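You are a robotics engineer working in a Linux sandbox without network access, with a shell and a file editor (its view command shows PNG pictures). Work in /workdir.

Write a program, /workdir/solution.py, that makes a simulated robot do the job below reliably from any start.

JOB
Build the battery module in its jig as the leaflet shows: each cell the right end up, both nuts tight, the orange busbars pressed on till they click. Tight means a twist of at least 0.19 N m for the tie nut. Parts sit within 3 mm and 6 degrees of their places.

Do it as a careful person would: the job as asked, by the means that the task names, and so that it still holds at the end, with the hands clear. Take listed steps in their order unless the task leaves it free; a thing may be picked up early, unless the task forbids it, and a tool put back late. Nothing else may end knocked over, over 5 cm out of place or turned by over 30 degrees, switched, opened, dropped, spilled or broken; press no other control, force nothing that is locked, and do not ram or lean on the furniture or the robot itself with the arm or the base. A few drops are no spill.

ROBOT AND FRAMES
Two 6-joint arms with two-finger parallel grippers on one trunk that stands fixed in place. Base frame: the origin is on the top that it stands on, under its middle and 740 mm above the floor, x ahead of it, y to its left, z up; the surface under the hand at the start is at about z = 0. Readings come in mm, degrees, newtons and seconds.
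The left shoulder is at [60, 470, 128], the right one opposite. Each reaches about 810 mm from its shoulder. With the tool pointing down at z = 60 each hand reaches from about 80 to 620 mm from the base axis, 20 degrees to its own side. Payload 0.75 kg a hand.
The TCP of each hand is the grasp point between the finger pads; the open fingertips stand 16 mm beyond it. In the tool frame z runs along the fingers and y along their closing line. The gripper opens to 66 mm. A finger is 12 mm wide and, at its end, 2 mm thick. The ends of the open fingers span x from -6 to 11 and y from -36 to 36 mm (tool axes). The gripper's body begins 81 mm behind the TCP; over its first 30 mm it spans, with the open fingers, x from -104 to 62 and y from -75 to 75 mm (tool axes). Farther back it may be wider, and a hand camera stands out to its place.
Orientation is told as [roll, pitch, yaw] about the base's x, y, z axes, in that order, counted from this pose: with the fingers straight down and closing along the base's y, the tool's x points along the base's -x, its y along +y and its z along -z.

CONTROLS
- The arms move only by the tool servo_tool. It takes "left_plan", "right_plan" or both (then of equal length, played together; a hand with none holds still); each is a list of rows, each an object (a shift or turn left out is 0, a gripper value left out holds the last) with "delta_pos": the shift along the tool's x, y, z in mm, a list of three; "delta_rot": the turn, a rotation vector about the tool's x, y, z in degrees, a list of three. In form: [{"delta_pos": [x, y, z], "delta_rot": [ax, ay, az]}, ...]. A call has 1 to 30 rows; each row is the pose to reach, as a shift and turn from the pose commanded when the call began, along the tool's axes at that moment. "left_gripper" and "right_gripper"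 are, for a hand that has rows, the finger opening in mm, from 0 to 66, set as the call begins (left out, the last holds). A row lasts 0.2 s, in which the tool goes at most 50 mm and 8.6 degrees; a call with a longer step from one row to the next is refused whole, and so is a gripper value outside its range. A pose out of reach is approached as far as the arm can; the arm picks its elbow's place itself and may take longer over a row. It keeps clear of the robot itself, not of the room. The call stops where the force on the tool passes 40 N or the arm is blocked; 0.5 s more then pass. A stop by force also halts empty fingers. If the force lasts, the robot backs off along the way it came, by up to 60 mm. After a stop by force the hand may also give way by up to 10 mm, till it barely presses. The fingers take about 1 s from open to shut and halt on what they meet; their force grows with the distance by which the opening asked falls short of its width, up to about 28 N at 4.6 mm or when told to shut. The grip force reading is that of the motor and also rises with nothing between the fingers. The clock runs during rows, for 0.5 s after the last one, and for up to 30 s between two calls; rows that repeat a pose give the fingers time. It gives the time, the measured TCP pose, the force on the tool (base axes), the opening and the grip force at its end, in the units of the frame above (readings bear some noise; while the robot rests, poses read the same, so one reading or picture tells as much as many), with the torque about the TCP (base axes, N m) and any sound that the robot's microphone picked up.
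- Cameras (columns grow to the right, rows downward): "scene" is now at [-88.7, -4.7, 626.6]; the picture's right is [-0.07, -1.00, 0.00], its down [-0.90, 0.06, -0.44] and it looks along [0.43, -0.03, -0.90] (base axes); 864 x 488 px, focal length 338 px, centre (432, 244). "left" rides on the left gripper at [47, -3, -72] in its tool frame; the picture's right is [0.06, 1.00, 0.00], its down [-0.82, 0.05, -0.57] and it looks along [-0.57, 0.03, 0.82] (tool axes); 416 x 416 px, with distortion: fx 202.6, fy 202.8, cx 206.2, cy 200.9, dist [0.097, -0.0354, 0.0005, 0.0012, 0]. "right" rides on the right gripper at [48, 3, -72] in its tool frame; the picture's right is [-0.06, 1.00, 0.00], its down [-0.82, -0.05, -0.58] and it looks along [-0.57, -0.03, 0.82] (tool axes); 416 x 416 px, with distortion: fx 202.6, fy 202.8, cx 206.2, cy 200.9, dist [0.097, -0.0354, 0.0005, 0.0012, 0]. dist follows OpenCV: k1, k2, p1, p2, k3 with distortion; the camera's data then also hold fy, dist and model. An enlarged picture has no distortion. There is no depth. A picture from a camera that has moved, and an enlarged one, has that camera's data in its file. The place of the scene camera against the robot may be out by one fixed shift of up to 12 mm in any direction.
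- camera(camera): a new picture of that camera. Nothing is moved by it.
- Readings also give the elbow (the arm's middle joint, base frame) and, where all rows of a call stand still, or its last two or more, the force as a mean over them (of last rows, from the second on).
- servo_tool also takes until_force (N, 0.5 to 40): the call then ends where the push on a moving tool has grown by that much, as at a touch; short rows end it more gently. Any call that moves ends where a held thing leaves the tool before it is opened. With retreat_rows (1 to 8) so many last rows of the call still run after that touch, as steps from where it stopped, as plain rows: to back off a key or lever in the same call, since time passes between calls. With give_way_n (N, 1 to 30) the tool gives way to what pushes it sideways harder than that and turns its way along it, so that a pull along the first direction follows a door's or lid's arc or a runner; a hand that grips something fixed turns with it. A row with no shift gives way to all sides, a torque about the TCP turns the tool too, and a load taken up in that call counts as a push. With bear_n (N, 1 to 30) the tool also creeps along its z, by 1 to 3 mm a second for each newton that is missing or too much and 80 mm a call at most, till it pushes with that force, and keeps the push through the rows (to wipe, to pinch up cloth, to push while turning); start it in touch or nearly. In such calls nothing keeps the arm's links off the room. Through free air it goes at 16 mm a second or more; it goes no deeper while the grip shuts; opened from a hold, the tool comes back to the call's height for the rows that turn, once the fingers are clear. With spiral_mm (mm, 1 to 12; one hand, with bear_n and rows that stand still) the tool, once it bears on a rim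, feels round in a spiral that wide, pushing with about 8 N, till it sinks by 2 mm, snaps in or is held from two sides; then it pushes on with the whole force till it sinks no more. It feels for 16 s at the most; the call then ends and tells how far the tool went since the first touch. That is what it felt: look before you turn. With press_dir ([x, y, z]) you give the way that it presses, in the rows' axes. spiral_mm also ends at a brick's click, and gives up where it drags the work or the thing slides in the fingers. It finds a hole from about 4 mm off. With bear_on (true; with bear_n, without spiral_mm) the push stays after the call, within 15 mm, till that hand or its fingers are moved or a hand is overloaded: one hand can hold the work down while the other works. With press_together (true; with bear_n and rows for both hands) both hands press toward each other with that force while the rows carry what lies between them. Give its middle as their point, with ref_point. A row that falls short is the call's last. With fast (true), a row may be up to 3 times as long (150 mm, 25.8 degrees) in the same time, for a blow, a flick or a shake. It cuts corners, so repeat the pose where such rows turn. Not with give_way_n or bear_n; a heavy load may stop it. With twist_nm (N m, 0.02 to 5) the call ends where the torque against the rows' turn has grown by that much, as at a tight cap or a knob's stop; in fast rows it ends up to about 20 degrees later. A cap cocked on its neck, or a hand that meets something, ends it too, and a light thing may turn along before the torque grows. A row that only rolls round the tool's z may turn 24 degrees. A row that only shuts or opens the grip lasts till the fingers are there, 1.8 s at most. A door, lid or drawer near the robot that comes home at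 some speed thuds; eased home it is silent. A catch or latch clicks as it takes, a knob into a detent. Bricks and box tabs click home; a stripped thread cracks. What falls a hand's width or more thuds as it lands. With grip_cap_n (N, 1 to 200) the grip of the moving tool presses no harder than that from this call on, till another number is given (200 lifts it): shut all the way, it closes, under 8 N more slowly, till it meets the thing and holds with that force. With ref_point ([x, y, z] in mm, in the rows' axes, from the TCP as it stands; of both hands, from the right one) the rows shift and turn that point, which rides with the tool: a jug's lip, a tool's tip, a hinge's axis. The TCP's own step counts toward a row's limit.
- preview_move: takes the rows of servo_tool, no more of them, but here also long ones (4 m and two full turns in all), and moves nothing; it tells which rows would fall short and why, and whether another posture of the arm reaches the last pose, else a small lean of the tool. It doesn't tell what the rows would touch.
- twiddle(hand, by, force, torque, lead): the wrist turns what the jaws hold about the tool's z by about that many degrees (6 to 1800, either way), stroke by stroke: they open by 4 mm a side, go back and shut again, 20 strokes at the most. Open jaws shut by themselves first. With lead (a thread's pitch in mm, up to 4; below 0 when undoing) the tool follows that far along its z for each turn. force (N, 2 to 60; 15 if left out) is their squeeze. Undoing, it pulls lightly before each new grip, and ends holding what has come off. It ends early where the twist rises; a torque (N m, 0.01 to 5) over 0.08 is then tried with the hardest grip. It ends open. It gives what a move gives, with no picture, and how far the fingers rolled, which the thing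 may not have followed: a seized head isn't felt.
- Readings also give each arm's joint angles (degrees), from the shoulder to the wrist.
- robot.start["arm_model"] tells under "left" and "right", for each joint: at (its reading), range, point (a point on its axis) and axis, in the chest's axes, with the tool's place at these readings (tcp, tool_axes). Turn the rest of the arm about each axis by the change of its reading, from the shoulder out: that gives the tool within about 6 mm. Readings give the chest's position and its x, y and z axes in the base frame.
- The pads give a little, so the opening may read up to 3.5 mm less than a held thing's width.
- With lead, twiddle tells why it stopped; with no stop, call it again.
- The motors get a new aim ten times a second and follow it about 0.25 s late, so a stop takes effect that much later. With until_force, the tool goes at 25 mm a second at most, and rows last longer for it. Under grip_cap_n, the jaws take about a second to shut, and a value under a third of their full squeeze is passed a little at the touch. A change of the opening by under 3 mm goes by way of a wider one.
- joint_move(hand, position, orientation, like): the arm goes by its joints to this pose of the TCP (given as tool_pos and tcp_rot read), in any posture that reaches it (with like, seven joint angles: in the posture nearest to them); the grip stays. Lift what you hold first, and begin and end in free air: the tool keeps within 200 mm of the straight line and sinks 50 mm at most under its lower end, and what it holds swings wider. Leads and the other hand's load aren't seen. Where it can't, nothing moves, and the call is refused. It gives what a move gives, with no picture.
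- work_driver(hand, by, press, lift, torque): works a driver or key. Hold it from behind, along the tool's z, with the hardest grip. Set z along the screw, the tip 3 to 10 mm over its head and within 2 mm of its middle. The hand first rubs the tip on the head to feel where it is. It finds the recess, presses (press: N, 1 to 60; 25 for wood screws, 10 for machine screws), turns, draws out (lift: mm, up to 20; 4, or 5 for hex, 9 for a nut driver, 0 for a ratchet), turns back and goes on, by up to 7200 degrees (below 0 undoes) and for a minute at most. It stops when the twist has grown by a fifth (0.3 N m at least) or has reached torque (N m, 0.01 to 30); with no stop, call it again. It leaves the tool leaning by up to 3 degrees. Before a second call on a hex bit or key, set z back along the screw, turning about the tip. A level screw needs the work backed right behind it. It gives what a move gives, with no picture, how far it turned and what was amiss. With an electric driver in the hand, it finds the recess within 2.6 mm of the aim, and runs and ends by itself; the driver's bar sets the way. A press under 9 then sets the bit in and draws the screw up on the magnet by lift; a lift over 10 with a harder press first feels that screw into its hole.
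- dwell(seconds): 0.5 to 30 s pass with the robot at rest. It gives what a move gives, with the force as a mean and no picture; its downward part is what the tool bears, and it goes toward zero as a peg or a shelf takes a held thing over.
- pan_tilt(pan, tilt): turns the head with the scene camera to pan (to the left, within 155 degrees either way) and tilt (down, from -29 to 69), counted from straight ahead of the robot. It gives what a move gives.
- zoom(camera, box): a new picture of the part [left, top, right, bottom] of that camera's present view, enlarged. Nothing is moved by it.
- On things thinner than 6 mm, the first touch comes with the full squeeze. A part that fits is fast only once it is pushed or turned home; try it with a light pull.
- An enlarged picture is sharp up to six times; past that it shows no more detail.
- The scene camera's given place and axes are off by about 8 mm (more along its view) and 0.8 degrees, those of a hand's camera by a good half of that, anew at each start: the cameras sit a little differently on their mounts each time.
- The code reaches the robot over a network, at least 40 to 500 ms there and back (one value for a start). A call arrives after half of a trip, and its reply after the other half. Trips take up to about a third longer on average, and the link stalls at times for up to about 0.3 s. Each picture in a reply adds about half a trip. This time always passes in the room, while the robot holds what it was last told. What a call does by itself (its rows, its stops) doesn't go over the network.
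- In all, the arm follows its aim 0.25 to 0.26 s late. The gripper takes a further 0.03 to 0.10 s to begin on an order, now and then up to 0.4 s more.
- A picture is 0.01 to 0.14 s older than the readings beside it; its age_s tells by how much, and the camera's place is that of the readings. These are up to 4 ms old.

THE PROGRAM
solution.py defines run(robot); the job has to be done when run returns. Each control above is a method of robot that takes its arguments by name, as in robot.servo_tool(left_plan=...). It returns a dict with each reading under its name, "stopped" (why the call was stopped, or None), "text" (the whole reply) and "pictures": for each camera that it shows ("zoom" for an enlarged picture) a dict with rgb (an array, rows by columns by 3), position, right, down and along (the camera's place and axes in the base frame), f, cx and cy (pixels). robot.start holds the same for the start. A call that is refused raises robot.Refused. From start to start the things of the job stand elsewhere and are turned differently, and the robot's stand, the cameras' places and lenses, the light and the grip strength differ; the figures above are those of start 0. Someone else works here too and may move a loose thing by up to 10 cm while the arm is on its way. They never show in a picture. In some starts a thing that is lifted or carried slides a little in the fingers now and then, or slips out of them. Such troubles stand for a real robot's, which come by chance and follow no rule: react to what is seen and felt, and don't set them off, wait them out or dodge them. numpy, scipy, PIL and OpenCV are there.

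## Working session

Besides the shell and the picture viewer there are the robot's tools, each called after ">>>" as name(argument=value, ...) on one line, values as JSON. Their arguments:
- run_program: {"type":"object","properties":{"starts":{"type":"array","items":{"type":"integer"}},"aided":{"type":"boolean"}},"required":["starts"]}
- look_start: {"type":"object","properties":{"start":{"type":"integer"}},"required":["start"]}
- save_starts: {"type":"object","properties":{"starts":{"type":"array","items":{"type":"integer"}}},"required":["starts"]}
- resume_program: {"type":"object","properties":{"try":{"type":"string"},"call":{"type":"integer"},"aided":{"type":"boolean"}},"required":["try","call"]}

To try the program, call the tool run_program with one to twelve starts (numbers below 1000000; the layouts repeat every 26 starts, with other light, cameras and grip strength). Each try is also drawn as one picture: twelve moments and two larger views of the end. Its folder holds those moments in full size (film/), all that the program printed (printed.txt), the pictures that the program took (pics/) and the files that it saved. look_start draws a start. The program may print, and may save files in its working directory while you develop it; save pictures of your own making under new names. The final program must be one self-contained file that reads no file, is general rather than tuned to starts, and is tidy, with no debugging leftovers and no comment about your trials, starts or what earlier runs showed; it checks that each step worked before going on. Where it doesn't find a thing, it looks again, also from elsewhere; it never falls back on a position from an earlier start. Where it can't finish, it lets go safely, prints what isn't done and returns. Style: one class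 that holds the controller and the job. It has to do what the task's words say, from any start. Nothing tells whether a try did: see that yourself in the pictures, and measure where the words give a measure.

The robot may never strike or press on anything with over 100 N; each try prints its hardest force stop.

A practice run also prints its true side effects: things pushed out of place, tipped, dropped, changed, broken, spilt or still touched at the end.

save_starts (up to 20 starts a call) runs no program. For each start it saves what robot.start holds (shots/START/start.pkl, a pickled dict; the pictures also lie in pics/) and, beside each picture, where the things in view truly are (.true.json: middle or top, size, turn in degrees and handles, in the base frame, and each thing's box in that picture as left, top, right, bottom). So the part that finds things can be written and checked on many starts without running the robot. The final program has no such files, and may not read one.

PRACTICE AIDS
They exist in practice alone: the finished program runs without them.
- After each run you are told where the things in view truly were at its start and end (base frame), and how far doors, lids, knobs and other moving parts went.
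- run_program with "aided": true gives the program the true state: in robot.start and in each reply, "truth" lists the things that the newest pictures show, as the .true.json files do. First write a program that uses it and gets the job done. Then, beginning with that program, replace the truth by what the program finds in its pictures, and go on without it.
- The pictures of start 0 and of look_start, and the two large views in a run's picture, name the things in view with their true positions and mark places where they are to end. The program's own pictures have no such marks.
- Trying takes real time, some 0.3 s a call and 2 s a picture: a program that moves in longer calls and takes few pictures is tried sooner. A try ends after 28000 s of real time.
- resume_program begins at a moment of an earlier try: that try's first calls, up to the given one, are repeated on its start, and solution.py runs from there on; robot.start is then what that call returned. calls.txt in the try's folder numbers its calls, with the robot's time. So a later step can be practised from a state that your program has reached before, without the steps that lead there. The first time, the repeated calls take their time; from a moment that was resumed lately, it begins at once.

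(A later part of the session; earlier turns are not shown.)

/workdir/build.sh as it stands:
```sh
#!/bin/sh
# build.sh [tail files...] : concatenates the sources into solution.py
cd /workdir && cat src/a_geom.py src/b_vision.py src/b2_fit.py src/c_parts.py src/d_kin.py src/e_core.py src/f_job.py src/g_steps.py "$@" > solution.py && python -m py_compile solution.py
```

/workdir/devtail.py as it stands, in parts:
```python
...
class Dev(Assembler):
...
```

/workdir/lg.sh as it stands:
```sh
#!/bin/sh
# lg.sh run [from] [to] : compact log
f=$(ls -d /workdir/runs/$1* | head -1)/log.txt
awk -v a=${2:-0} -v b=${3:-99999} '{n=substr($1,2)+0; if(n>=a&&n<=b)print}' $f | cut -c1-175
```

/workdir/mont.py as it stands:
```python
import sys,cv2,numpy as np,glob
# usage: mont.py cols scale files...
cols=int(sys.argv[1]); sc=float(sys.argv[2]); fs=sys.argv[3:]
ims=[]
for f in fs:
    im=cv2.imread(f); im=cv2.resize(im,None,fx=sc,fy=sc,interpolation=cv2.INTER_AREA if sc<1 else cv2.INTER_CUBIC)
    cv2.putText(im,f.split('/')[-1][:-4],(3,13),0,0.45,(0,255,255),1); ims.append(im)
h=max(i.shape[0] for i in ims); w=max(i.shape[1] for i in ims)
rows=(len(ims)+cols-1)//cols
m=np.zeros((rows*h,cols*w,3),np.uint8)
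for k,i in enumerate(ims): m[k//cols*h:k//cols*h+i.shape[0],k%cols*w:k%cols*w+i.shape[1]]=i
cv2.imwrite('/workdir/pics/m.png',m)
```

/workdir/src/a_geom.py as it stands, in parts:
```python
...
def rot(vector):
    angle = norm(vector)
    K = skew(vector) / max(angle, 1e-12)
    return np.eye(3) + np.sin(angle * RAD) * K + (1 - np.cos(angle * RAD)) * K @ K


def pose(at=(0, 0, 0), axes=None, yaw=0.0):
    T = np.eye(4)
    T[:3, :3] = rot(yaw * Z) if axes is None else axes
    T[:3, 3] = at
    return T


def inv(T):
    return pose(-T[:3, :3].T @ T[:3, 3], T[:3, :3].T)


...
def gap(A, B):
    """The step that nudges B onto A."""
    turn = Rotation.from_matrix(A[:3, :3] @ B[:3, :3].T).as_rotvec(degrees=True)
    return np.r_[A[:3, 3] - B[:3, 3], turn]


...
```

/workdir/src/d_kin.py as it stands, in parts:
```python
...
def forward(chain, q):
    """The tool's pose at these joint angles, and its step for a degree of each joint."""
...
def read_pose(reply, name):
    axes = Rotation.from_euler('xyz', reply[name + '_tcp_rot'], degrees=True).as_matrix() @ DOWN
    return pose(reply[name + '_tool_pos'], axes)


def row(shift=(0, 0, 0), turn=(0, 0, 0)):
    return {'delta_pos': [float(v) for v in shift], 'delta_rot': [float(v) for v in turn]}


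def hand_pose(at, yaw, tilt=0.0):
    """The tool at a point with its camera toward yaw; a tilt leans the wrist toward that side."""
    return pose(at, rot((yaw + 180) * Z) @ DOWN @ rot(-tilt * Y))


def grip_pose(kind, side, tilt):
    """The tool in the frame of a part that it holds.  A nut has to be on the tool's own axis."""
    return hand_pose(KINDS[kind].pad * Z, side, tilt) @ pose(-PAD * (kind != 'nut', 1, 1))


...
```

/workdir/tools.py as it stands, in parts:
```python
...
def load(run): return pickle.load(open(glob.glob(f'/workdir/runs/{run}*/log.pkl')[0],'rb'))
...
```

View /workdir/pics/m.png

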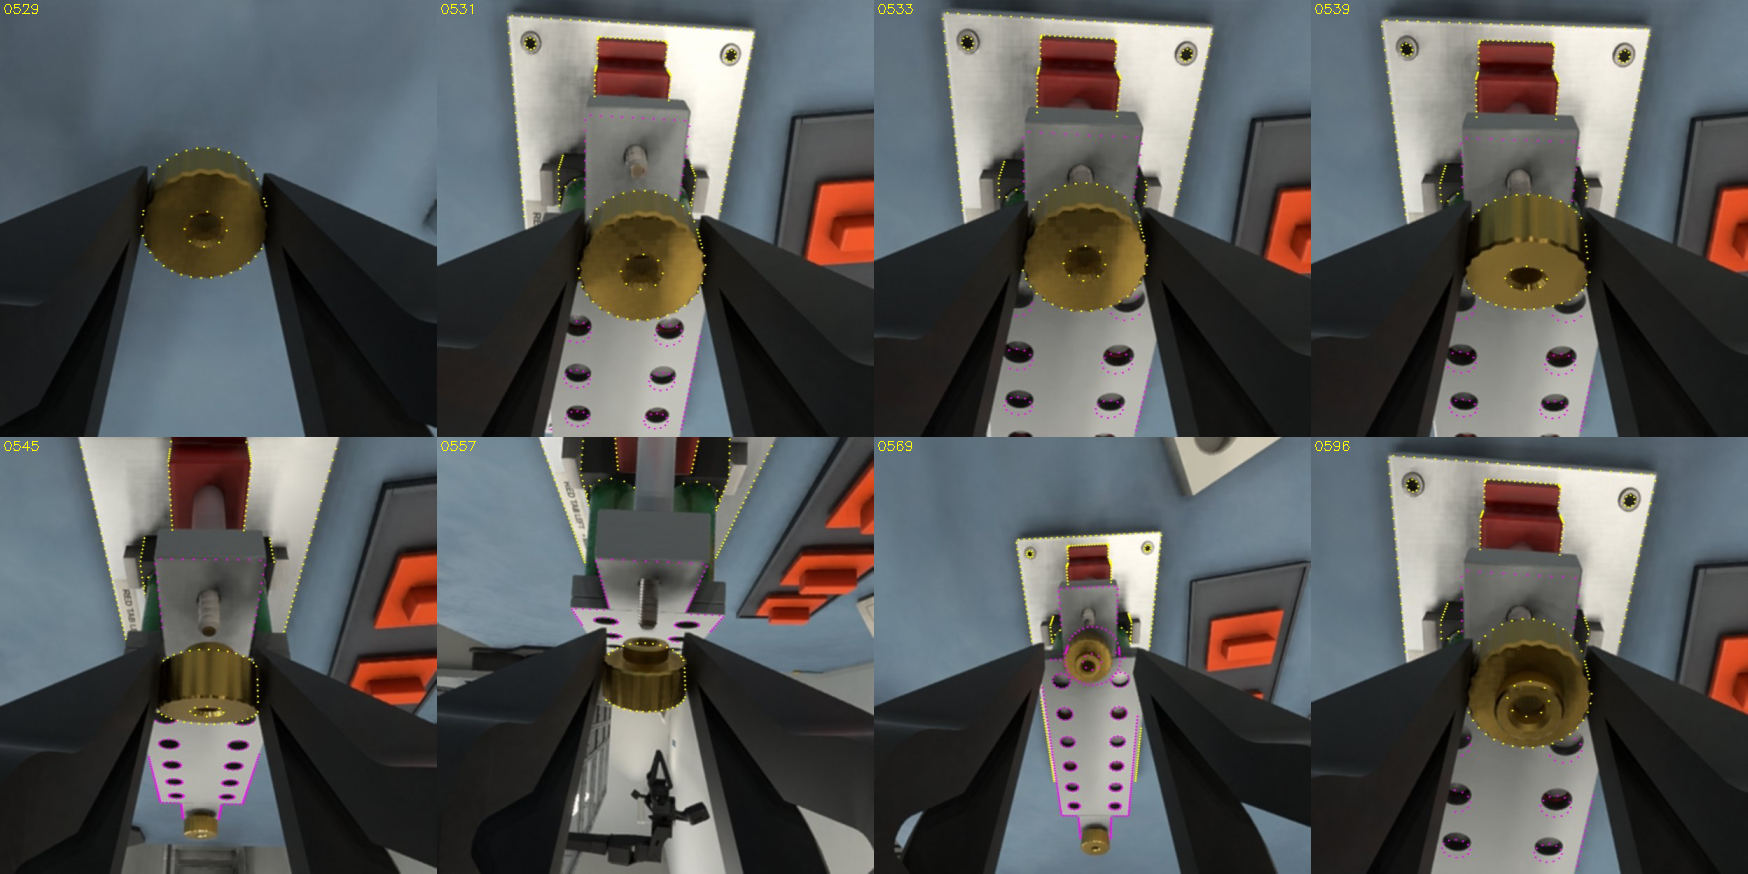

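```bash
cd /workdir; cat > t22.py <<'E'
import pickle,sys,glob,numpy as np
import solution as S
sys.modules['__main__'].Record=S.Record
np.set_printoptions(precision=2,suppress=True,linewidth=190)
D=[[] for _ in range(6)]
for f in ['029_start3','029_start4','029_start5']:
    d=pickle.load(open(f'runs/{f}/dev.pkl','rb')); M=d['moves']
    for a,b in zip(M,M[1:]):
        if a['arm']!=b['arm'] or b['n']-a['n']>3: continue
        if not(a['free'] or abs(a['force'][2])<7) or not (b['free']): continue
        la,lb=a['aim']-a['q'],b['aim']-b['q']; da,db=a['q']-a['start'],b['q']-b['start']
        for j in range(6):
            if abs(a['way'][j])==1 and a['way'][j]==b['way'][j] and da[j]*a['way'][j]>0.05:
                D[j].append((abs(b['goal'][j]-b['start'][j]),abs(da[j]),(lb[j]-la[j])*b['way'][j],(b['q'][j]-b['goal'][j])*b['way'][j]))
for j in range(6):
    A=np.array(D[j])
    for lo,hi in((0,0.3),(0.3,1),(1,3),(3,10),(10,200)):
        s=(A[:,0]>=lo)&(A[:,0]<hi)
        if s.sum()>3: print(j,lo,hi,s.sum(),'lagdiff mean/std %.3f %.3f'%(A[s,2].mean(),A[s,2].std()),' present err %.3f %.3f'%(A[s,3].mean(),A[s,3].std()))
E
python t22.py; ./lg.sh 029_start4 84 135 | grep -v sees
```

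```text
0 0 0.3 39 lagdiff mean/std -0.049 0.104  present err 0.022 0.097
0 0.3 1 12 lagdiff mean/std -0.056 0.123  present err 0.020 0.096
1 0 0.3 40 lagdiff mean/std -0.090 0.107  present err -0.007 0.110
1 0.3 1 34 lagdiff mean/std -0.093 0.164  present err -0.123 0.245
1 1 3 5 lagdiff mean/std -0.072 0.144  present err -0.039 0.264
1 3 10 9 lagdiff mean/std -0.095 0.296  present err 0.071 0.359
1 10 200 11 lagdiff mean/std 0.627 0.886  present err 0.243 0.778
2 0 0.3 59 lagdiff mean/std -0.188 0.197  present err 0.085 0.177
2 0.3 1 50 lagdiff mean/std -0.116 0.250  present err -0.091 0.229
2 1 3 8 lagdiff mean/std -0.218 0.386  present err -0.130 0.182
2 3 10 14 lagdiff mean/std 0.086 0.258  present err -0.075 0.315
3 0 0.3 61 lagdiff mean/std -0.091 0.168  present err 0.018 0.129
3 0.3 1 31 lagdiff mean/std -0.041 0.208  present err -0.056 0.146
3 1 3 7 lagdiff mean/std -0.022 0.165  present err -0.004 0.131
3 3 10 7 lagdiff mean/std 0.216 0.201  present err -0.076 0.338
3 10 200 11 lagdiff mean/std 0.297 0.287  present err -0.102 0.185
4 0 0.3 37 lagdiff mean/std -0.172 0.173  present err 0.058 0.163
4 0.3 1 50 lagdiff mean/std -0.167 0.305  present err -0.063 0.290
4 1 3 5 lagdiff mean/std -0.208 0.352  present err -0.006 0.330
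4 3 10 21 lagdiff mean/std 0.032 0.315  present err 0.010 0.272
5 0 0.3 53 lagdiff mean/std -0.144 0.215  present err 0.055 0.191
5 0.3 1 43 lagdiff mean/std -0.142 0.240  present err -0.036 0.201
5 1 3 12 lagdiff mean/std -0.141 0.238  present err 0.031 0.319
5 10 200 21 lagdiff mean/std 0.249 0.457  present err -0.047 0.181
[84] ** gripped 19.9 32.5 [ 0.37 -0.04 -1.22  0.35 -0.18 -0.02]
[85] l move (contact) to [188.2 126.4 111.3] err=[ 0.22 -0.76 -5.2   0.44  0.23  0.05] F=[-0.2, -0.5, -6.9] g=19.9 
[86] ** in hand [18.29  0.28 65.08 -0.33 15.05 -0.08] 19.9
[88] l move to [263.5 -81.8 155.2] err=[ 0.56 -0.1  -8.7   1.    0.17 -0.01] F=[6.5, -18.1, 1.6] g=19.9 
[89] ** in hand [18.45  0.43 64.81 -0.47 14.94  0.12] 19.9
[90] l move to [261.8 -80.2 162.5] err=[-0.4   1.16 -0.96  0.15  0.15  0.01] F=[7.9, -19.4, 4.5] g=19.9 
[91] l move (contact) to [261.9 -81.4  99.4] err=[-0.32 -0.1  -4.06  0.27  0.1  -0.12] F=[1.3, -1.6, 2.5] g=19.9 
[92] ** in hand [18.47  0.54 64.82 -0.56 14.97  0.17] 19.9
[93] l move to [262.2 -80.6 101.4] err=[ 0.25  0.42 -2.01  0.03 -0.02  0.14] F=[6.5, -15.6, -1.2] g=19.9 
[94] l move to [261.6 -81.2 101.7] err=[-0.35 -0.18 -1.71 -0.06  0.08 -0.18] F=[-4.2, 8.5, -4.0] g=19.9 
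[95] l move to [263.5 -81.2 104.4] err=[ 1.55 -0.17  0.98  0.01 -0.41  0.13] F=[-1.7, 3.9, -5.3] g=19.9 
[96] l move to [261.6 -81.7 103.5] err=[-0.35 -0.66  0.08 -0.17 -0.01 -0.05] F=[5.3, -11.3, 1.2] g=19.9 
[97] l move to [262.  -80.8 103.4] err=[ 0.05  0.25  0.07 -0.06  0.08  0.02] F=[-2.9, 6.0, -3.3] g=19.9 
[98] l move (contact) to [262.2 -80.9  89.2] err=[ 0.3   0.14 -3.14  0.33 -0.14 -0.02] F=[0.7, -1.4, 3.4] g=19.9 
[98] ** lowered 11 [-0.56  0.44  7.8   0.14  0.33 -0.02]
[99] l move (contact) to [262.9 -82.8  81.1] err=[ 0.96 -1.83  1.72 -0.06 -0.03  0.07] F=[3.4, -6.3, 15.3] g=19.9 
[99] ** lowered -2 [ 1.86  0.99 -0.29  0.03 -0.06  0.07]
[101] l move (contact) to [263.5 -81.2 119.7] err=[ 1.11  0.14 -0.86  0.07 -0.27  0.22] F=[0.8, -1.6, -3.7] g=26.8 
[102] ** verified minus [-0.34 -0.13  0.41 -0.15  0.34  0.01] 0.4 0.4
[102] CHECKPOINT 2 t=161.6 real=126
[102] ** choice minus left 8.6 0.7 20 [ -1.07   0.    69.25  -0.   -20.    -0.  ]
[104] l move to [228.6 202.5 140.5] err=[ 0.86 -3.11 -2.25  0.    0.19 -0.13] F=[1.7, -4.1, -0.1] g=33.1 
[106] l move to [228.2 203.4  98.5] err=[ 0.32 -2.46  0.98 -0.17  0.14  0.14] F=[0.9, -0.5, 4.7] g=33.1 
[108] l move to [228.5 203.9  98.2] err=[-0.07 -2.22  0.79 -0.12 -0.07 -0.15] F=[3.0, -6.1, 0.8] g=33.1 
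[109] l move to [228.4 205.9  96.5] err=[-0.17 -0.31 -0.92  0.03  0.08 -0.17] F=[2.9, -8.4, -0.6] g=33.1 
[110] l move (contact) to [229.5 206.1  70.4] err=[ 0.83 -0.18 -1.97  0.14  0.07 -0.11] F=[0.5, -0.9, 4.5] g=33.1 
[111] l move to [228.4 205.5  70.6] err=[-0.26 -0.61 -1.82  0.01  0.24 -0.07] F=[1.5, -4.2, -4.6] g=33.1 
[112] ** gripped 20.0 33.3 [-0.67 -0.91 -1.33 -0.14  0.1   0.15]
[113] l move (contact) to [227.8 205.2 116.5] err=[-0.16 -0.14  0.42 -0.16  0.15  0.02] F=[0.3, -0.7, -7.3] g=20.0 
[114] ** in hand [21.59 -0.19 64.34  0.1  20.55  0.04] 20.0
[116] l move to [297.5 -76.4 162.4] err=[-1.04  1.45 -1.06  0.11  0.15  0.22] F=[8.4, -18.4, 3.1] g=20.0 
[118] ** in hand [25.32  0.07 61.21 -0.16 22.3   0.16] 20.0
[119] l move to [298.2 -79.4 161.4] err=[ 0.2   0.98 -0.72  0.21 -0.23 -0.11] F=[8.8, -17.8, 3.2] g=20.0 
[120] l move (contact) to [298.6 -80.5  99.3] err=[ 0.75 -0.14 -2.69  0.45 -0.11  0.18] F=[1.9, -2.4, 3.5] g=20.0 
[121] ** in hand [25.2   0.11 61.15 -0.21 22.09  0.19] 20.0
[122] l move to [298.3 -80.2 103. ] err=[0.32 0.17 0.97 0.07 0.03 0.17] F=[7.9, -14.9, 0.5] g=20.0 
[123] l move (contact) to [298.2 -79.9  87.2] err=[ 0.28  0.47 -3.76  0.49  0.19 -0.28] F=[-0.5, 2.8, 2.4] g=20.0 
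[123] ** lowered 11 [-1.04  0.06  7.16 -0.17  0.49 -0.27]
[124] l move (contact) to [298.6 -81.2  80.1] err=[ 0.73 -0.82  2.1   0.08 -0.1   0.04] F=[2.8, -1.8, 12.4] g=20.0 
[124] ** lowered -2 [0.72 0.8  0.1  0.09 0.07 0.04]
[126] l move (contact) to [297.7 -81.1 121.1] err=[-0.54 -0.14 -0.21  0.18  0.13 -0.17] F=[0.2, -0.8, -5.0] g=26.9 
[127] ** verified minus [ 0.28 -0.23  0.31 -0.14  0.12 -0.29] 0.4 0.3
[127] CHECKPOINT 3 t=200.1 real=149
[127] ** choice minus left 2.4 0.5 20 [ 1.08 -0.   69.25 -0.   -8.   -0.  ]
[129] l move to [169.1 185.4 141.4] err=[ 1.89 -4.15 -1.97  0.01 -0.01 -0.13] F=[1.7, -6.7, 0.1] g=32.8 
[132] l move to [168.9 187.2  99.8] err=[ 0.88 -3.39  1.62  0.13  0.12  0.  ] F=[-0.3, -0.8, 5.0] g=32.8 
[134] l move to [168.6 190.2  96.6] err=[ 0.1  -0.44 -1.01 -0.1   0.28 -0.03] F=[3.1, -8.0, 0.7] g=32.8 
[135] l move (contact) to [168.  191.6  71.1] err=[-0.44  0.94 -1.48 -0.02 -0.29 -0.04] F=[0.0, 2.1, 1.9] g=32.8 
```

```bash
cd /workdir; cat > t23.py <<'E'
import json,glob
for s in range(13):
    f=glob.glob(f'shots/{s}/pics/*scene*.true.json')
    if not f: print(s,'none'); continue
    T=json.load(open(f[0])); T=T if isinstance(T,list) else T.get('things',T)
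    print(s,[(t['name'].split()[0][:5],[round(v) for v in t.get('middle',t.get('top'))[:2]],round(t.get('turn',t.get('turned',0)) or 0)) for t in T if 'module' not in t['name']])
E
ls shots; python t23.py
```

```text
0
1
10
11
12
2
3
4
5
6
7
8
9Traceback (most recent call last):
  File "/workdir/t23.py", line 6, in <module>
    print(s,[(t['name'].split()[0][:5],[round(v) for v in t.get('middle',t.get('top'))[:2]],round(t.get('turn',t.get('turned',0)) or 0)) for t in T if 'module' not in t['name']])
                                                          ~~~~~~~~~~~~~~~~~~~~~~~~~~~~^^^^
TypeError: 'NoneType' object is not subscriptable
```

```bash
cd /workdir; python - <<'E'
import json,glob
T=json.load(open(glob.glob('shots/0/pics/*scene*.true.json')[0])); print(str(T)[:600])
E
cat fd.py | head -50; ls runs | tr '\n' ' '
```

```text
{'time_s': 0.0, 'things': [{'name': 'lower cell holder', 'centre': [97.0, -242.0, 47.0], 'size': [240.0, 61.0, 93.0], 'yaw': -122.0, 'tilt': 0, 'foot_top_z': [0.0, 93.0], 'box': [495, 245, 639, 327]}, {'name': 'cooling plate', 'centre': [425.0, 291.0, 21.0], 'size': [197.0, 12.0, 42.0], 'yaw': 95.0, 'tilt': 0, 'foot_top_z': [0.0, 42.0], 'box': [242, 150, 338, 177]}, {'name': 'upper cell holder', 'centre': [307.0, -385.0, 7.0], 'size': [240.0, 61.0, 14.0], 'yaw': -107.0, 'tilt': 0, 'foot_top_z': [0.0, 14.0], 'box': [543, 174, 659, 214]}, {'name': 'module cell', 'centre': [252.0, 269.0, 39.0], '
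# generic dimension fit: views = [(view, T_cam_part, mask_fn)], builder(d) -> model
from lib import *
def fit_dims(builder,d,obs,free=None,rounds=8,prior=(3,3,3,2,2,2),show=None):
    d=dict(d); free=free or list(d); Ts=[o[1].copy() for o in obs]
    for rd in range(rounds):
        m=builder(d); ms=[builder({**d,k:d[k]+0.01}) for k in free]
        A=np.eye(len(free))*0.3; b=np.zeros(len(free)); keep=[]; shares=[]; ims=[]
        for i,(v,T0,mask,*rest) in enumerate(obs):
            T=Ts[i]; eye=inv(T)[:3,3]; S=facing(m,eye); p=apply(T,S[0]); ok=in_picture(v,p)&mask(S[0],p)
            if ok.sum()<10: keep.append(None); continue
            R=T[:3,:3]; n=edge_normals(v,p,S[1]@R.T,S[2]@R.T); u=project(v,p); D=[]
            for mk in ms:
                Pk=facing(mk,eye)[0]; j=np.linalg.norm(S[0][:,None]-Pk[None],axis=2).argmin(1); dp=Pk[j]-S[0]; dp[np.linalg.norm(dp,axis=1)>.05]=0
                D.append(((project(v,apply(T,S[0]+dp))-u)*n).sum(1)/.01)
            D=np.array(D).T[ok]; J=np.einsum('ni,nij->nj',n,pixel_rates(v,p,T[:3,3]))[ok]
            tol=max(1,.35*v.f/np.median(p[:,2])); reach=tol*(5 if rd<rounds/2 else 2.5)
            off=np.nan_to_num(find_edges(v,u[ok],n[ok],S[3][ok],reach),nan=99); r=off[np.arange(len(off)),abs(off).argmin(1)]
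            w=np.maximum(0,1-(r/reach)**2)**2/(.5*tol)**2; pr=rest[0] if rest else np.diag(1/np.array(prior,float)**2)
            Hi=np.linalg.inv(J.T@(J*w[:,None])+pr); g=J.T@(w*r)-pr@gap(T,T0); B=D.T@(J*w[:,None])
            A+=D.T@(D*w[:,None])-B@Hi@B.T; b+=D.T@(w*r)-B@Hi@g; keep.append((Hi,g,B)); shares.append((abs(r)<tol).mean())
            if show and rd==rounds-1 and i in show:
                good=abs(r)<tol; im=draw(v,[(u[ok][good],(0,255,255)),(u[ok][~good],(255,0,255))],2)
                lo=np.maximum(u[ok].min(0)*2-25,0).astype(int); hi=(u[ok].max(0)*2+25).astype(int); im=im[lo[1]:hi[1],lo[0]:hi[0]]
                ims.append(cv2.resize(im,None,fx=380/max(im.shape),fy=380/max(im.shape),interpolation=cv2.INTER_AREA))
        x=np.linalg.solve(A,b)
        for k,dx in zip(free,x): d[k]+=dx
        for i,kp in enumerate(keep):
            if kp: Ts[i]=nudge(Ts[i],kp[0]@(kp[1]-kp[2].T@x))
    print({k:(round(float(d[k]),2),round(float(s),2)) for k,s in zip(free,np.sqrt(np.diag(np.linalg.inv(A))))},'share',np.round(np.percentile(shares,[5,50,95]),2),len(shares))
    return d,ims
002_start1 003_start1 004_start1 005_start1 006_start1 007_start1 008_start1 008_start2 009_start0 010_start27 010_start28 010_start29 010_start30 010_start31 010_start32 010_start33 010_start34 010_start35 010_start36 010_start37 010_start38 011_start0 012_start0 012_start1 012_start11 012_start2 013_start2 014_start2 015_start1 016_start1 017_start1 018_start1 019_start1 020_start1 021_start1 022_start1 023_start1 024_start1 025_start1 026_start1 027_start1 028_start1 029_start3 029_start4 029_start5 029_start6 
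```

```bash
cd /workdir; cat > t23.py <<'E'
import json,glob
for s in range(13):
    f=glob.glob(f'shots/{s}/pics/*scene*.true.json')
    T=json.load(open(f[0]))['things']
    print(s,' '.join(f"{t['name'].split()[0][:5]}{[round(v) for v in t['centre'][:2]]}@{round(t['yaw'])}" for t in T if 'module' not in t['name']))
E
python t23.py
cat > x3.py <<'E'
def run(robot):
    s = Dev(robot)
    arm = s.arms[1]
    def look(T):
        start = forward(arm.chain, arm.q)[0]
        step = gap(inv(start) @ T, np.eye(4))
        r = robot.preview_move(right_plan=[row(step[:3], step[3:])])
        return r
    r = look(hand_pose((80, -308, 21), 330, 12)); print(r)
    for side in (150, 330):
        for tilt in (6, 12, 17, 25):
            for shift in (-30, 0, 30):
                T = pose((82, -308, 0), yaw=150) @ pose((shift, 0, 0)) @ grip_pose('lower', side - 150, tilt)
                print(side, tilt, shift, look(T)['text'][:330].replace('\n', ' | '))
E
./build.sh devtail.py x3.py
```

```text
0 lower[97, -242]@-122 cooli[425, 291]@95 upper[307, -385]@-107 insul[389, 51]@-81
1 lower[86, -235]@-106 cooli[115, 138]@-82 upper[308, -268]@109 insul[408, 143]@-91
2 lower[61, -183]@109 cooli[346, 263]@74 upper[319, -435]@4 insul[400, 44]@-92
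3 lower[171, -234]@95 cooli[308, 568]@146 upper[311, -359]@-89 insul[399, 112]@-83
4 lower[129, -291]@-174 cooli[492, 367]@-162 upper[314, -363]@-92 insul[374, 144]@-77
5 lower[131, -293]@142 cooli[524, 339]@129 upper[326, -263]@-80 insul[389, 131]@-84
6 lower[89, -309]@150 cooli[146, 197]@67 upper[352, -341]@-97 insul[410, 40]@-96
7 lower[225, -368]@114 cooli[50, 236]@92 upper[358, -311]@-94 insul[435, 111]@-87
8 lower[138, -308]@-155 cooli[392, 297]@-114 upper[315, -328]@-90 insul[409, 129]@-90
9 lower[36, -247]@-124 cooli[278, 429]@-133 upper[231, -347]@-75 insul[336, 70]@-78
10 lower[196, -313]@87 cooli[343, 449]@21 upper[301, -304]@-91 insul[399, 90]@-90
11 lower[69, -268]@11 cooli[342, 331]@107 upper[285, -365]@-76 insul[350, 101]@-81
12 lower[132, -282]@-56 cooli[433, 279]@-30 upper[337, -381]@-95 insul[431, 32]@-100
```

>>> resume_program(try="029_start6", call=38)

```text
start 6: the program crashed; ended at 70 s after 0 calls; force stops 0; side effects: none; picture: runs/030_start6/film.png
truly, at the start (base frame, mm): lower cell holder middle [89.0, -309.0, 47.0], turned 150.0 degrees; cooling plate middle [146.0, 197.0, 21.0], turned 67.0 degrees; upper cell holder middle [352.0, -341.0, 7.0], turned -97.0 degrees; module cell middle [331.0, 261.0, 39.0], turned -75.0 degrees; module cell middle [275.0, 292.0, 39.0], turned -28.0 degrees; module cell middle [297.0, 207.0, 39.0], turned 19.0 degrees; module cell middle [364.0, 315.0, 39.0], turned 66.0 degrees; module cell middle [397.0, 188.0, 39.0], turned 113.0 degrees; module cell middle [308.0, 164.0, 39.0], turned 160.0 degrees; module cell middle [353.0, 176.0, 39.0], turned -153.0 degrees; module cell middle [286.0, 250.0, 39.0], turned -106.0 degrees; module cell middle [342.0, 219.0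, 39.0], turned -59.0 degrees; module cell middle [375.0, 273.0, 39.0], turned -12.0 degrees; module cell middle [319.0, 304.0, 39.0], turned 35.0 degrees; module cell middle [386.0, 230.0, 39.0], turned 82.0 degrees; insulated busbar middle [410.0, 40.0, 17.0], turned -96.0 degrees
truly, at the end (base frame, mm): lower cell holder middle [89.0, -309.0, 47.0], turned 150.0 degrees; cooling plate middle [146.0, 197.0, 21.0], turned 67.0 degrees; upper cell holder middle [352.0, -341.0, 7.0], turned -97.0 degrees; module cell middle [331.0, 261.0, 39.0], turned -75.0 degrees; module cell middle [275.0, 292.0, 39.0], turned -28.0 degrees; module cell middle [297.0, 207.0, 39.0], turned 19.0 degrees; module cell middle [364.0, 315.0, 39.0], turned 66.0 degrees; module cell middle [397.0, 188.0, 39.0], turned 113.0 degrees; module cell middle [308.0, 164.0, 39.0], turned 160.0 degrees; module cell middle [353.0, 176.0, 39.0], turned -153.0 degrees; module cell middle [286.0, 250.0, 39.0], turned -106.0 degrees; module cell middle [342.0, 219.0, 39.0], turned -59.0 degrees; module cell middle [375.0, 273.0, 39.0], turned -12.0 degrees; module cell middle [319.0, 304.0, 39.0], turned 35.0 degrees; module cell middle [386.0, 230.0, 39.0], turned 82.0 degrees; insulated busbar middle [410.0, 40.0, 17.0], turned -96.0 degrees
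Traceback (most recent call last):
  File "solution.py", line 1475, in run
    s = Dev(robot)
  File "solution.py", line 1426, in __init__
    super().__init__(Tally(robot))
    ~~~~~~~~~~~~~~~~^^^^^^^^^^^^^^
  File "solution.py", line 678, in __init__
    self.arms = [self.add_arm(name, side) for name, side in (('left', 1), ('right', -1))]
                 ~~~~~~~~~~~~^^^^^^^^^^^^
  File "solution.py", line 709, in add_arm
    arm.mount = inv(read_pose(start, name)) @ camera_pose(start['pictures'][name])
                                                          ~~~~~~~~~~~~~~~~~^^^^^^
KeyError: 'left'
```

```bash
cd /workdir; cat > x3.py <<'E'
def run(robot):
    start = read_pose(robot.start, 'right')
    def look(T):
        step = gap(inv(start) @ T, np.eye(4))
        return robot.preview_move(right_plan=[row(step[:3], step[3:])])
    print(look(hand_pose((80, -308, 21), 330, 12)))
    for side in (150, 330):
        for tilt in (6, 12, 17, 25):
            for shift in (-30, 0, 30):
                T = pose((82, -308, 0), yaw=150) @ pose((shift, 0, 0)) @ grip_pose('lower', side - 150, tilt)
                print(side, tilt, shift, look(T)['text'][:250].replace('\n', ' | '))
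E
./build.sh x3.py
```

```text
(no output)
```

>>> resume_program(try="029_start6", call=38)

```text
start 6: the program ran to its end; ended at 74 s after 25 calls; force stops 0; side effects: none; picture: runs/031_start6/film.png
truly, at the start (base frame, mm): lower cell holder middle [89.0, -309.0, 47.0], turned 150.0 degrees; cooling plate middle [146.0, 197.0, 21.0], turned 67.0 degrees; upper cell holder middle [352.0, -341.0, 7.0], turned -97.0 degrees; module cell middle [331.0, 261.0, 39.0], turned -75.0 degrees; module cell middle [275.0, 292.0, 39.0], turned -28.0 degrees; module cell middle [297.0, 207.0, 39.0], turned 19.0 degrees; module cell middle [364.0, 315.0, 39.0], turned 66.0 degrees; module cell middle [397.0, 188.0, 39.0], turned 113.0 degrees; module cell middle [308.0, 164.0, 39.0], turned 160.0 degrees; module cell middle [353.0, 176.0, 39.0], turned -153.0 degrees; module cell middle [286.0, 250.0, 39.0], turned -106.0 degrees; module cell middle [342.0, 219.0, 39.0], turned -59.0 degrees; module cell middle [375.0, 273.0, 39.0], turned -12.0 degrees; module cell middle [319.0, 304.0, 39.0], turned 35.0 degrees; module cell middle [386.0, 230.0, 39.0], turned 82.0 degrees; insulated busbar middle [410.0, 40.0, 17.0], turned -96.0 degrees
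truly, at the end (base frame, mm): lower cell holder middle [89.0, -309.0, 47.0], turned 150.0 degrees; cooling plate middle [146.0, 197.0, 21.0], turned 67.0 degrees; upper cell holder middle [352.0, -341.0, 7.0], turned -97.0 degrees; module cell middle [331.0, 261.0, 39.0], turned -75.0 degrees; module cell middle [275.0, 292.0, 39.0], turned -28.0 degrees; module cell middle [297.0, 207.0, 39.0], turned 19.0 degrees; module cell middle [364.0, 315.0, 39.0], turned 66.0 degrees; module cell middle [397.0, 188.0, 39.0], turned 113.0 degrees; module cell middle [308.0, 164.0, 39.0], turned 160.0 degrees; module cell middle [353.0, 176.0, 39.0], turned -153.0 degrees; module cell middle [286.0, 250.0, 39.0], turned -106.0 degrees; module cell middle [342.0, 219.0, 39.0], turned -59.0 degrees; module cell middle [375.0, 273.0, 39.0], turned -12.0 degrees; module cell middle [319.0, 304.0, 39.0], turned 35.0 degrees; module cell middle [386.0, 230.0, 39.0], turned 82.0 degrees; insulated busbar middle [410.0, 40.0, 17.0], turned -96.0 degrees
] degrees about the base axes)
330 6 30 right hand would fall short: row 1 (row 1: the arm would meet the robot's body; short by 66.0 mm and 25.0 degrees; another posture of the arm reaches the last pose)
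330 12 -30 right hand would fall short: row 1 (row 1: the arm would meet the robot's body; short by 86.0 mm and 38.0 degrees; no clear posture reaches the last pose from here; it does with the tool turned by [-29.0, -8.0, 4.0] degrees about the base axes)
330 12 0 right hand would fall short: row 1 (row 1: the arm would meet the robot's body; short by 84.0 mm and 34.0 degrees; no clear posture reaches the last pose from here; it does with the tool turned by [-14.0, -4.0, 2.0] degrees about the base axes)
330 12 30 right hand would fall short: row 1 (row 1: the arm would meet the robot's body; short by 70.0 mm and 27.0 degrees; no clear posture reaches the last pose from here; it does with the tool turned by [-8.0, -13.0, 0.0] degrees about the base axes)
330 17 -30 right hand would fall short: row 1 (row 1: the arm would meet the robot's body; short by 86.0 mm and 38.0 degrees; no clear posture reaches the last pose from here; it does with the tool turned by [-28.0, -8.0, 6.0] degrees about the base axes)
330 17 0 right hand would fall short: row 1 (row 1: the arm would meet the robot's body; short by 86.0 mm and 35.0 degrees; no clear posture reaches the last pose from here; it does with the tool turned by [-14.0, -4.0, 3.0] degrees about the base axes)
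330 17 30 right hand would fall short: row 1 (row 1: the arm would meet the robot's body; short by 72.0 mm and 28.0 degrees; no clear posture reaches the last pose from here; it does with the tool turned by [-8.0, -13.0, 0.0] degrees about the base axes)
330 25 -30 right hand would fall short: row 1 (row 1: the arm would meet the robot's body; short by 86.0 mm and 38.0 degrees; no clear posture reaches the last pose from here; it does with the tool turned by [-27.0, -9.0, 8.0] degrees about the base axes)
330 25 0 right hand would fall short: row 1 (row 1: the arm would meet the robot's body; short by 88.0 mm and 36.0 degrees; no clear posture reaches the last pose from here; it does with the tool turned by [-14.0, -4.0, 4.0] degrees about the base axes)
330 25 30 right hand would fall short: row 1 (row 1: the arm would meet the robot's body; short by 74.0 mm and 29.0 degrees; no clear posture reaches the last pose from here; it does with the tool turned by [-14.0, -4.0, 4.0] degrees about the base axes)
```

```bash
cd /workdir; cut -c1-420 runs/031_start6/printed.txt | head -15; cat runs/031_start6/calls.txt | tail -5; ls runs/029_start6/film; python -c "
import pickle
d=pickle.load(open('shots/6/start.pkl','rb'))
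print(d.keys()); 
import pprint; pprint.pprint(d['arm_model']['right'],width=200); print(d['text'])"
```

```text
{'stopped': None, 'text': "right hand would fall short: row 1 (row 1: the arm would meet the robot's body; short by 86.0 mm and 35.0 degrees; no clear posture reaches the last pose from here; it does with the tool turned by [-14.0, -4.0, 2.0] degrees about the base axes)", 'right hand would fall short': "row 1 (row 1: the arm would meet the robot's body; short by 86.0 mm and 35.0 degrees; no clear posture reaches the
150 6 -30 right hand would fall short: row 1 (row 1: the arm would meet the robot's body; short by 90.0 mm and 9.0 degrees; no clear posture reaches the last pose from here; it does with the tool turned by [-13.0, 8.0, -2.0] degrees about the base axes)
150 6 0 right hand would fall short: row 1 (row 1: the arm would meet the robot's body; short by 98.0 mm and 9.0 degrees; no clear posture reaches the last pose from here; it does with the tool turned by [-13.0, 8.0, -2.0] degrees about the base axes)
150 6 30 every row is in reach
150 12 -30 right hand would fall short: row 1 (row 1: the arm would meet the robot's body; short by 92.0 mm and 9.0 degrees; no clear posture reaches the last pose from here; it does with the tool turned by [-13.0, 7.0, -3.0] degrees about the base axes)
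150 12 0 right hand would fall short: row 1 (row 1: the arm would meet the robot's body; short by 100.0 mm and 9.0 degrees; no clear posture reaches the last pose from here; it does with the tool turned by [-13.0, 7.0, -3.0] degrees about the base axes)
150 12 30 every row is in reach
150 17 -30 right hand would fall short: row 1 (row 1: the arm would meet the robot's body; short by 92.0 mm and 10.0 degrees; no clear posture reaches the last pose from here; it does with the tool turned by [-12.0, 7.0, -5.0] degrees about the base axes)
150 17 0 right hand would fall short: row 1 (row 1: the arm would meet the robot's body; short by 103.0 mm and 10.0 degrees; no clear posture reaches the last pose from here; it does with the tool turned by [-12.0, 7.0, -5.0] degrees about the base axes)
150 17 30 every row is in reach
150 25 -30 right hand would fall short: row 1 (row 1: the arm would meet the robot's body; short by 94.0 mm and 11.0 degrees; no clear posture reaches the last pose from here; it does with the tool turned by [-12.0, 7.0, -7.0] degrees about the base axes)
150 25 0 right hand would fall short: row 1 (row 1: the arm would meet the robot's body; short by 105.0 mm and 12.0 degrees; another posture of the arm reaches the last pose)
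150 25 30 every row is in reach
330 6 -30 right hand would fall short: row 1 (row 1: the arm would meet the robot's body; short by 87.0 mm and 38.0 degrees; no clear posture reaches the last pose from here; it does with the tool turned by [-29.0, -8.0, 2.0] degrees about the base axes)
330 6 0 right hand would fall short: row 1 (row 1: the arm would meet the robot's body; short by 80.0 mm and 33.0 degrees; no clear posture reaches the last pose from here; it does with the tool turned by [-14.0, -4.0, 1.0] degrees about the base axes)
59 73.3 s preview_move
60 73.4 s preview_move
61 73.6 s preview_move
62 73.7 s preview_move
63 73.9 s preview_move
00_0s.png
01_23s.png
02_37s.png
03_58s.png
04_82s.png
05_92s.png
06_116s.png
07_132s.png
08_158s.png
09_193s.png
10_219s.png
11_257s.png
dict_keys(['stopped', 'text', 't', 'left_tool_pos', 'left_tcp_rot', 'left_force', 'left_moment', 'left_grip_width', 'left_grasp_force', 'left_joint angles', 'left_elbow', 'right_tool_pos', 'right_tcp_rot', 'right_force', 'right_moment', 'right_grip_width', 'right_grasp_force', 'right_joint angles', 'right_elbow', 'chest position', 'chest axes', 'head pan, tilt', 'pictures', 'arm_model'])
{'at': [55.13, 37.44, 0.0, 32.26, -0.03, 111.18, 55.05],
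 'axis': [[0.0, 0.0, 1.0], [-0.8205, 0.5717, 0.0], [0.0, 0.0, 0.0], [-0.8205, 0.5717, 0.0], [0.5362, 0.7695, 0.347], [-0.8203, 0.5719, -0.0005], [-0.0083, -0.0129, -0.9999]],
 'point': [[60.0, -470.0, -48.0], [60.0, -470.0, 0.0], [60.0, -470.0, 0.0], [191.3, -281.6, 202.0], [298.5, -127.7, 271.4], [352.2, -50.7, 306.1], [351.3, -52.1, 201.4]],
 'range': [[-175.0, 175.0], [-104.0, 70.0], [0.0, 0.0], [2.0, 178.0], [-175.0, 175.0], [-105.0, 126.0], [-175.0, 175.0]],
 'slides': [False, False, False, False, False, False, False],
 'tcp': [350.6, -53.3, 106.4],
 'tool_axes': [[-1.0, -0.0004, 0.0075], [-0.0005, 0.9999, -0.0129], [-0.0075, -0.0129, -0.9999]]}
t: 0.0
left_tool_pos: [333.7, 253.4, 257.5]
left_tcp_rot: [0.3, 0.3, 0.0]
left_force: [-0.8, 0.4, 0.1]
left_moment: [0.0, 0.02, 0.0]
left_grip_width: 66.2
left_grasp_force: 0.0
left_joint angles: [38.4, -1.5, 0.0, 86.1, -0.1, 95.8, 38.3]
left_elbow: [101.3, 435.5, 427.6]
right_tool_pos: [350.8, -53.2, 234.3]
right_tcp_rot: [-0.7, 0.4, 0.0]
right_force: [-0.1, -0.5, -0.3]
right_moment: [0.03, 0.0, 0.0]
right_grip_width: 66.0
right_grasp_force: 0.1
right_joint angles: [55.1, 37.4, 0.0, 32.3, 0.0, 111.2, 55.0]
right_elbow: [190.5, -282.2, 331.1]
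chest position: [-0.1, -0.0, 128.0]
chest axes: [[1.0, -0.0002, 0.0], [0.0002, 1.0, 0.0], [0.0, 0.0, 1.0]]
head pan, tilt: [-14.8, 54.7]
```

View /workdir/runs/029_start6/film.png

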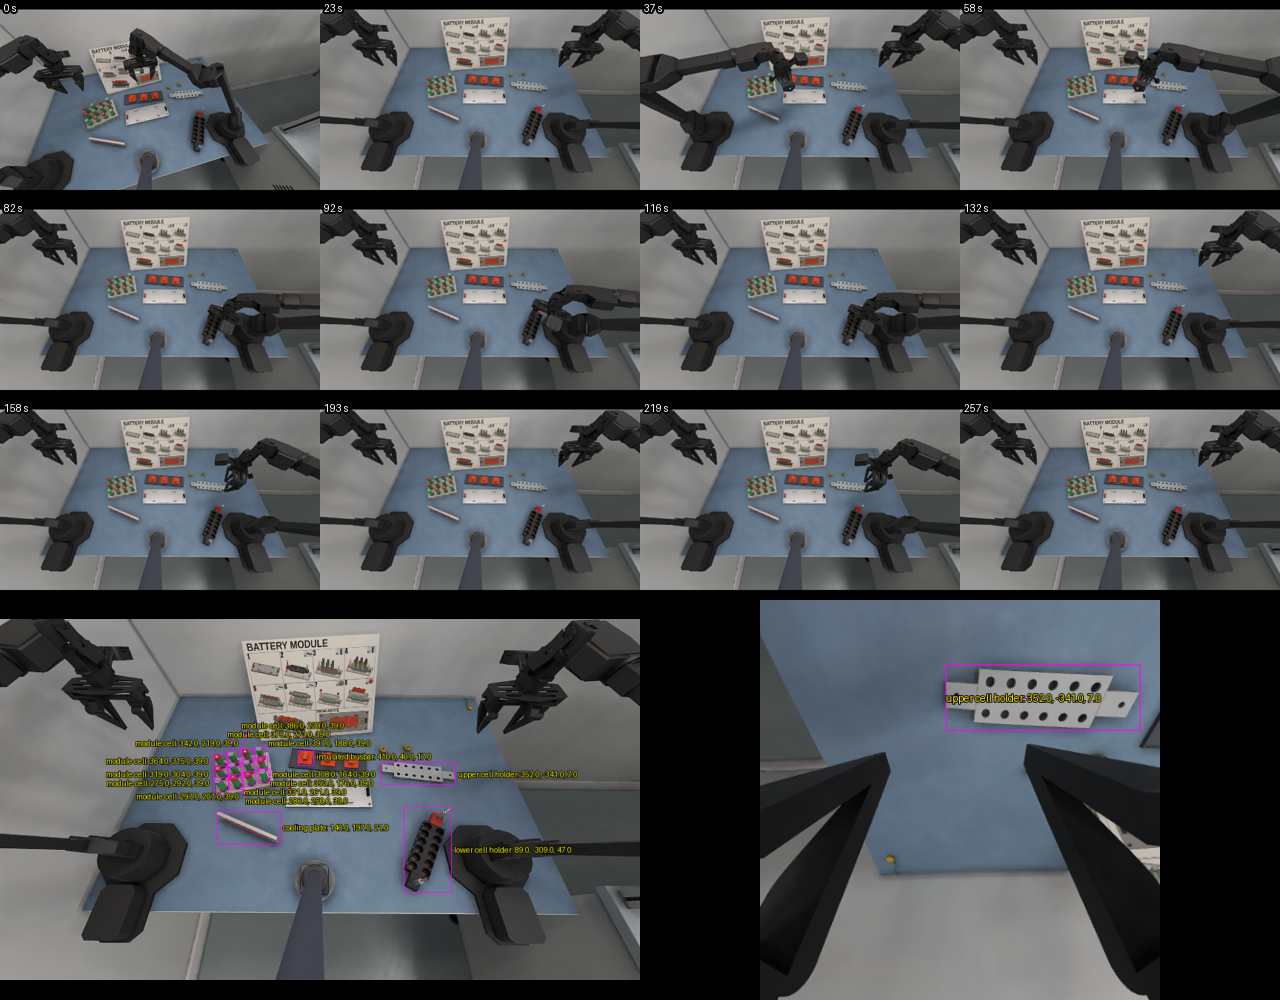

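```bash
cd /workdir; cat > x3.py <<'E'
import re,pickle
def run(robot):
    start = read_pose(robot.start, 'right'); out=[]
    def rows(Ts): 
        return [row(s[:3], s[3:]) for s in (gap(inv(start) @ T, np.eye(4)) for T in Ts)]
    for az in (20, 60, 100):
        for z, tilt in ((21, 0), (21, 14), (21, 28), (70, 10)):
            line=[]
            for rel in range(-150, 180, 30):
                d = rot(az*Z)[:,0]; sh=np.array([60,-470,0.])
                rs = 260-5*np.arange(26)
                Ts = [hand_pose(sh+d*270+230*Z, az+180), hand_pose(sh+d*270+230*Z, az+180+rel/2), hand_pose(sh+d*270+230*Z, az+180+rel, tilt)]+[hand_pose(sh+d*r+z*Z, az+180+rel, tilt) for r in rs]
                t = robot.preview_move(right_plan=rows(Ts))['text']
                m = re.search(r'row[s]? (\d+)', t)
                k = int(m.group(1))-4 if m else 25
                line.append(f"{rs[max(k,0)]}{'b' if 'body' in t else 'j' if m else ' '}")
                out.append((az,z,tilt,rel,t))
            print(az,z,tilt,' '.join(line))
    pickle.dump(out,open('scan.pkl','wb')); print(out[0]); print(out[5])
E
./build.sh x3.py
```

```text
(no output)
```

>>> resume_program(try="029_start6", call=38)

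```text
start 6: the program ran to its end; ended at 91 s after 132 calls; force stops 0; side effects: none; picture: runs/032_start6/film.png
truly, at the start (base frame, mm): lower cell holder middle [89.0, -309.0, 47.0], turned 150.0 degrees; cooling plate middle [146.0, 197.0, 21.0], turned 67.0 degrees; upper cell holder middle [352.0, -341.0, 7.0], turned -97.0 degrees; module cell middle [331.0, 261.0, 39.0], turned -75.0 degrees; module cell middle [275.0, 292.0, 39.0], turned -28.0 degrees; module cell middle [297.0, 207.0, 39.0], turned 19.0 degrees; module cell middle [364.0, 315.0, 39.0], turned 66.0 degrees; module cell middle [397.0, 188.0, 39.0], turned 113.0 degrees; module cell middle [308.0, 164.0, 39.0], turned 160.0 degrees; module cell middle [353.0, 176.0, 39.0], turned -153.0 degrees; module cell middle [286.0, 250.0, 39.0], turned -106.0 degrees; module cell middle [342.0, 219.0, 39.0], turned -59.0 degrees; module cell middle [375.0, 273.0, 39.0], turned -12.0 degrees; module cell middle [319.0, 304.0, 39.0], turned 35.0 degrees; module cell middle [386.0, 230.0, 39.0], turned 82.0 degrees; insulated busbar middle [410.0, 40.0, 17.0], turned -96.0 degrees
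truly, at the end (base frame, mm): lower cell holder middle [89.0, -309.0, 47.0], turned 150.0 degrees; cooling plate middle [146.0, 197.0, 21.0], turned 67.0 degrees; upper cell holder middle [352.0, -341.0, 7.0], turned -97.0 degrees; module cell middle [331.0, 261.0, 39.0], turned -75.0 degrees; module cell middle [275.0, 292.0, 39.0], turned -28.0 degrees; module cell middle [297.0, 207.0, 39.0], turned 19.0 degrees; module cell middle [364.0, 315.0, 39.0], turned 66.0 degrees; module cell middle [397.0, 188.0, 39.0], turned 113.0 degrees; module cell middle [308.0, 164.0, 39.0], turned 160.0 degrees; module cell middle [353.0, 176.0, 39.0], turned -153.0 degrees; module cell middle [286.0, 250.0, 39.0], turned -106.0 degrees; module cell middle [342.0, 219.0, 39.0], turned -59.0 degrees; module cell middle [375.0, 273.0, 39.0], turned -12.0 degrees; module cell middle [319.0, 304.0, 39.0], turned 35.0 degrees; module cell middle [386.0, 230.0, 39.0], turned 82.0 degrees; insulated busbar middle [410.0, 40.0, 17.0], turned -96.0 degrees
20 21 0 155b 175b 170b 170b 145b 135  155b 175b 170b 170b 145b
20 21 14 140b 165b 170b 180b 170b 180b 170b 180b 170b 160b 135b
20 21 28 135  155b 175b 195b 185b 205b 180b 195b 170b 150b 135 
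20 70 10 135b 150b 155b 155b 135  135  145b 155b 155b 150b 135 
60 21 0 140b 165b 165b 170b 155b 135  140b 165b 165b 170b 260j
60 21 14 135  155b 165b 170b 170b 175b 170b 175b 165b 165b 260j
60 21 28 135  140b 165b 190b 180b 200b 190b 195b 175b 155b 260j
60 70 10 135  140b 150b 155b 140b 135  135  150b 155b 150b 260j
100 21 0 155b 170b 165b 170b 140b 135  155b 170b 260j 260j 260j
100 21 14 140b 165b 180b 180b 175b 185b 170b 185b 260j 260j 260j
100 21 28 135  155b 175b 195b 185b 200b 185b 195b 260j 260j 260j
100 70 10 135b 155b 155b 155b 135  135  145b 160b 260j 260j 260j
(20, 21, 0, -150, "right hand would fall short: row 25, 26, 27, 28, 29 (row 25: the arm would meet the robot's body; short by 6.0 mm and 0.0 degrees; no clear posture reaches the last pose from here; it does with the tool turned by [-2.0, 30.0, 0.0] degrees about the base axes)")
(20, 21, 0, 0, 'every row is in reach')
```

```bash
cd /workdir; ./lg.sh 029_start3 381 412 | grep -E 'upper|lower|jig|\*\*'; cd runs/029_start3/v; ls | awk '$1>"0380" && $1<"0413"' | tr '\n' ' '; python ../../../mont.py 3 0.9 0384.jpg 0387.jpg 0397.jpg 0373.jpg 0381.jpg 0412.jpg
```

```text
[381]    r sees upper15 ok n=247 share=0.75 surp=0.3 step=[ 0.    0.07 -0.06  0.22 -0.    0.  ]
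[381] ** in hand [   5.16    0.02   22.06  -21.63   -0.26 -178.67] 61.0
[381] ** lowered -3 [ 0.18  0.66  0.21  0.06 -0.05 -0.05]
[384]    r sees upper15 ok n=132 share=0.81 surp=3.6 step=[-0.67 -0.85  5.56 -0.61 -0.13 -0.07]
[387]    s sees jig12 ok n=183 share=0.98 surp=1.1 step=[ 0.34  0.65  0.21  0.09 -0.12 -0.08]
[387]    s sees lower14 NO n=103 share=0.36 surp=2.6 step=[-1.14  0.98  0.8  -0.08  0.07  0.03]
[387]    s sees upper15 ok n=350 share=0.96 surp=1.9 step=[ 0.34  0.47 -0.65  0.38  0.42  0.09]
[387] ** verified upper [ 1.3  -0.28  0.48 -0.26 -0.19 -0.18] 1.4 0.8
[387] ** choice nut right 0.7 0.6 220 [  0.   0.  21.   0.   0. 180.]
[393] ** gripped 25.1 19.7 [ 0.57 -0.41  0.09  0.22 -0.   -0.38]
[395] ** in hand [  0.96  -0.08  20.19   4.23  -0.96 179.58] 25.1
[397]    r sees lower14 ok n=41 share=0.93 surp=0.9 step=[ 0.22  0.61  0.39  0.12  0.12 -0.14]
[397]    r sees upper15 ok n=155 share=0.95 surp=2.0 step=[ 0.12 -0.43 -0.55  0.33 -0.14  0.24]
[397] ** in hand [  0.8   -0.05  20.37   3.5    0.05 179.61] 25.1
[399]    r sees jig12 ok n=110 share=0.92 surp=2.1 step=[-0.1  -1.01 -0.59 -0.09 -0.07  0.04]
[399]    r sees lower14 ok n=31 share=1.00 surp=1.0 step=[ 0.01  0.31  0.01 -0.01  0.02 -0.02]
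[399]    r sees upper15 ok n=98 share=0.93 surp=1.0 step=[0.14 0.01 0.29 0.05 0.02 0.08]
[399] ** in hand [  0.86   0.06  20.24   3.11   1.11 179.61] 25.1
[400] ** lowered 3 [-0.22  0.15  6.94 -0.18  0.23 -0.23]
[403]    r sees jig12 ok n=169 share=0.98 surp=1.9 step=[-0.16 -0.51 -0.88 -0.43 -0.04  0.04]
[403]    r sees lower14 ok n=42 share=0.83 surp=2.0 step=[ 0.08  0.63  0.2  -0.01  0.06 -0.07]
[403]    r sees upper15 ok n=310 share=0.84 surp=1.4 step=[ 0.22 -0.27  0.52  0.09 -0.02 -0.  ]
[403] ** verified nut [-0.09 -0.07  6.44 -0.9  -0.6   0.44] 0.1 6.4
[405]    r sees jig12 ok n=95 share=0.99 surp=2.1 step=[-1.11 -0.66 -0.24 -0.18  0.3  -0.  ]
[405]    r sees lower14 ok n=17 share=0.76 surp=2.0 step=[ 0.62  0.08 -0.05  0.    0.02 -0.01]
[405]    r sees upper15 ok n=83 share=0.66 surp=2.4 step=[ 0.18 -0.48  0.99  0.02 -0.01 -0.06]
[412]    r sees jig12 ok n=78 share=1.00 surp=1.8 step=[-1.02 -0.55 -0.2  -0.17  0.29  0.04]
[412]    r sees lower14 ok n=17 share=0.59 surp=1.9 step=[ 0.51  0.24  0.23 -0.01  0.01  0.02]
[412]    r sees upper15 ok n=57 share=0.58 surp=2.2 step=[ 0.44 -0.08  0.65  0.02  0.1   0.15]
[412] ** nut [-0.19  0.1   6.21  0.05 -0.03 -0.  ]
0381.jpg 0384.jpg 0387.jpg 0389.jpg 0391.jpg 0395.jpg 0397.jpg 0399.jpg 0403.jpg 0405.jpg 0412.jpg 
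```

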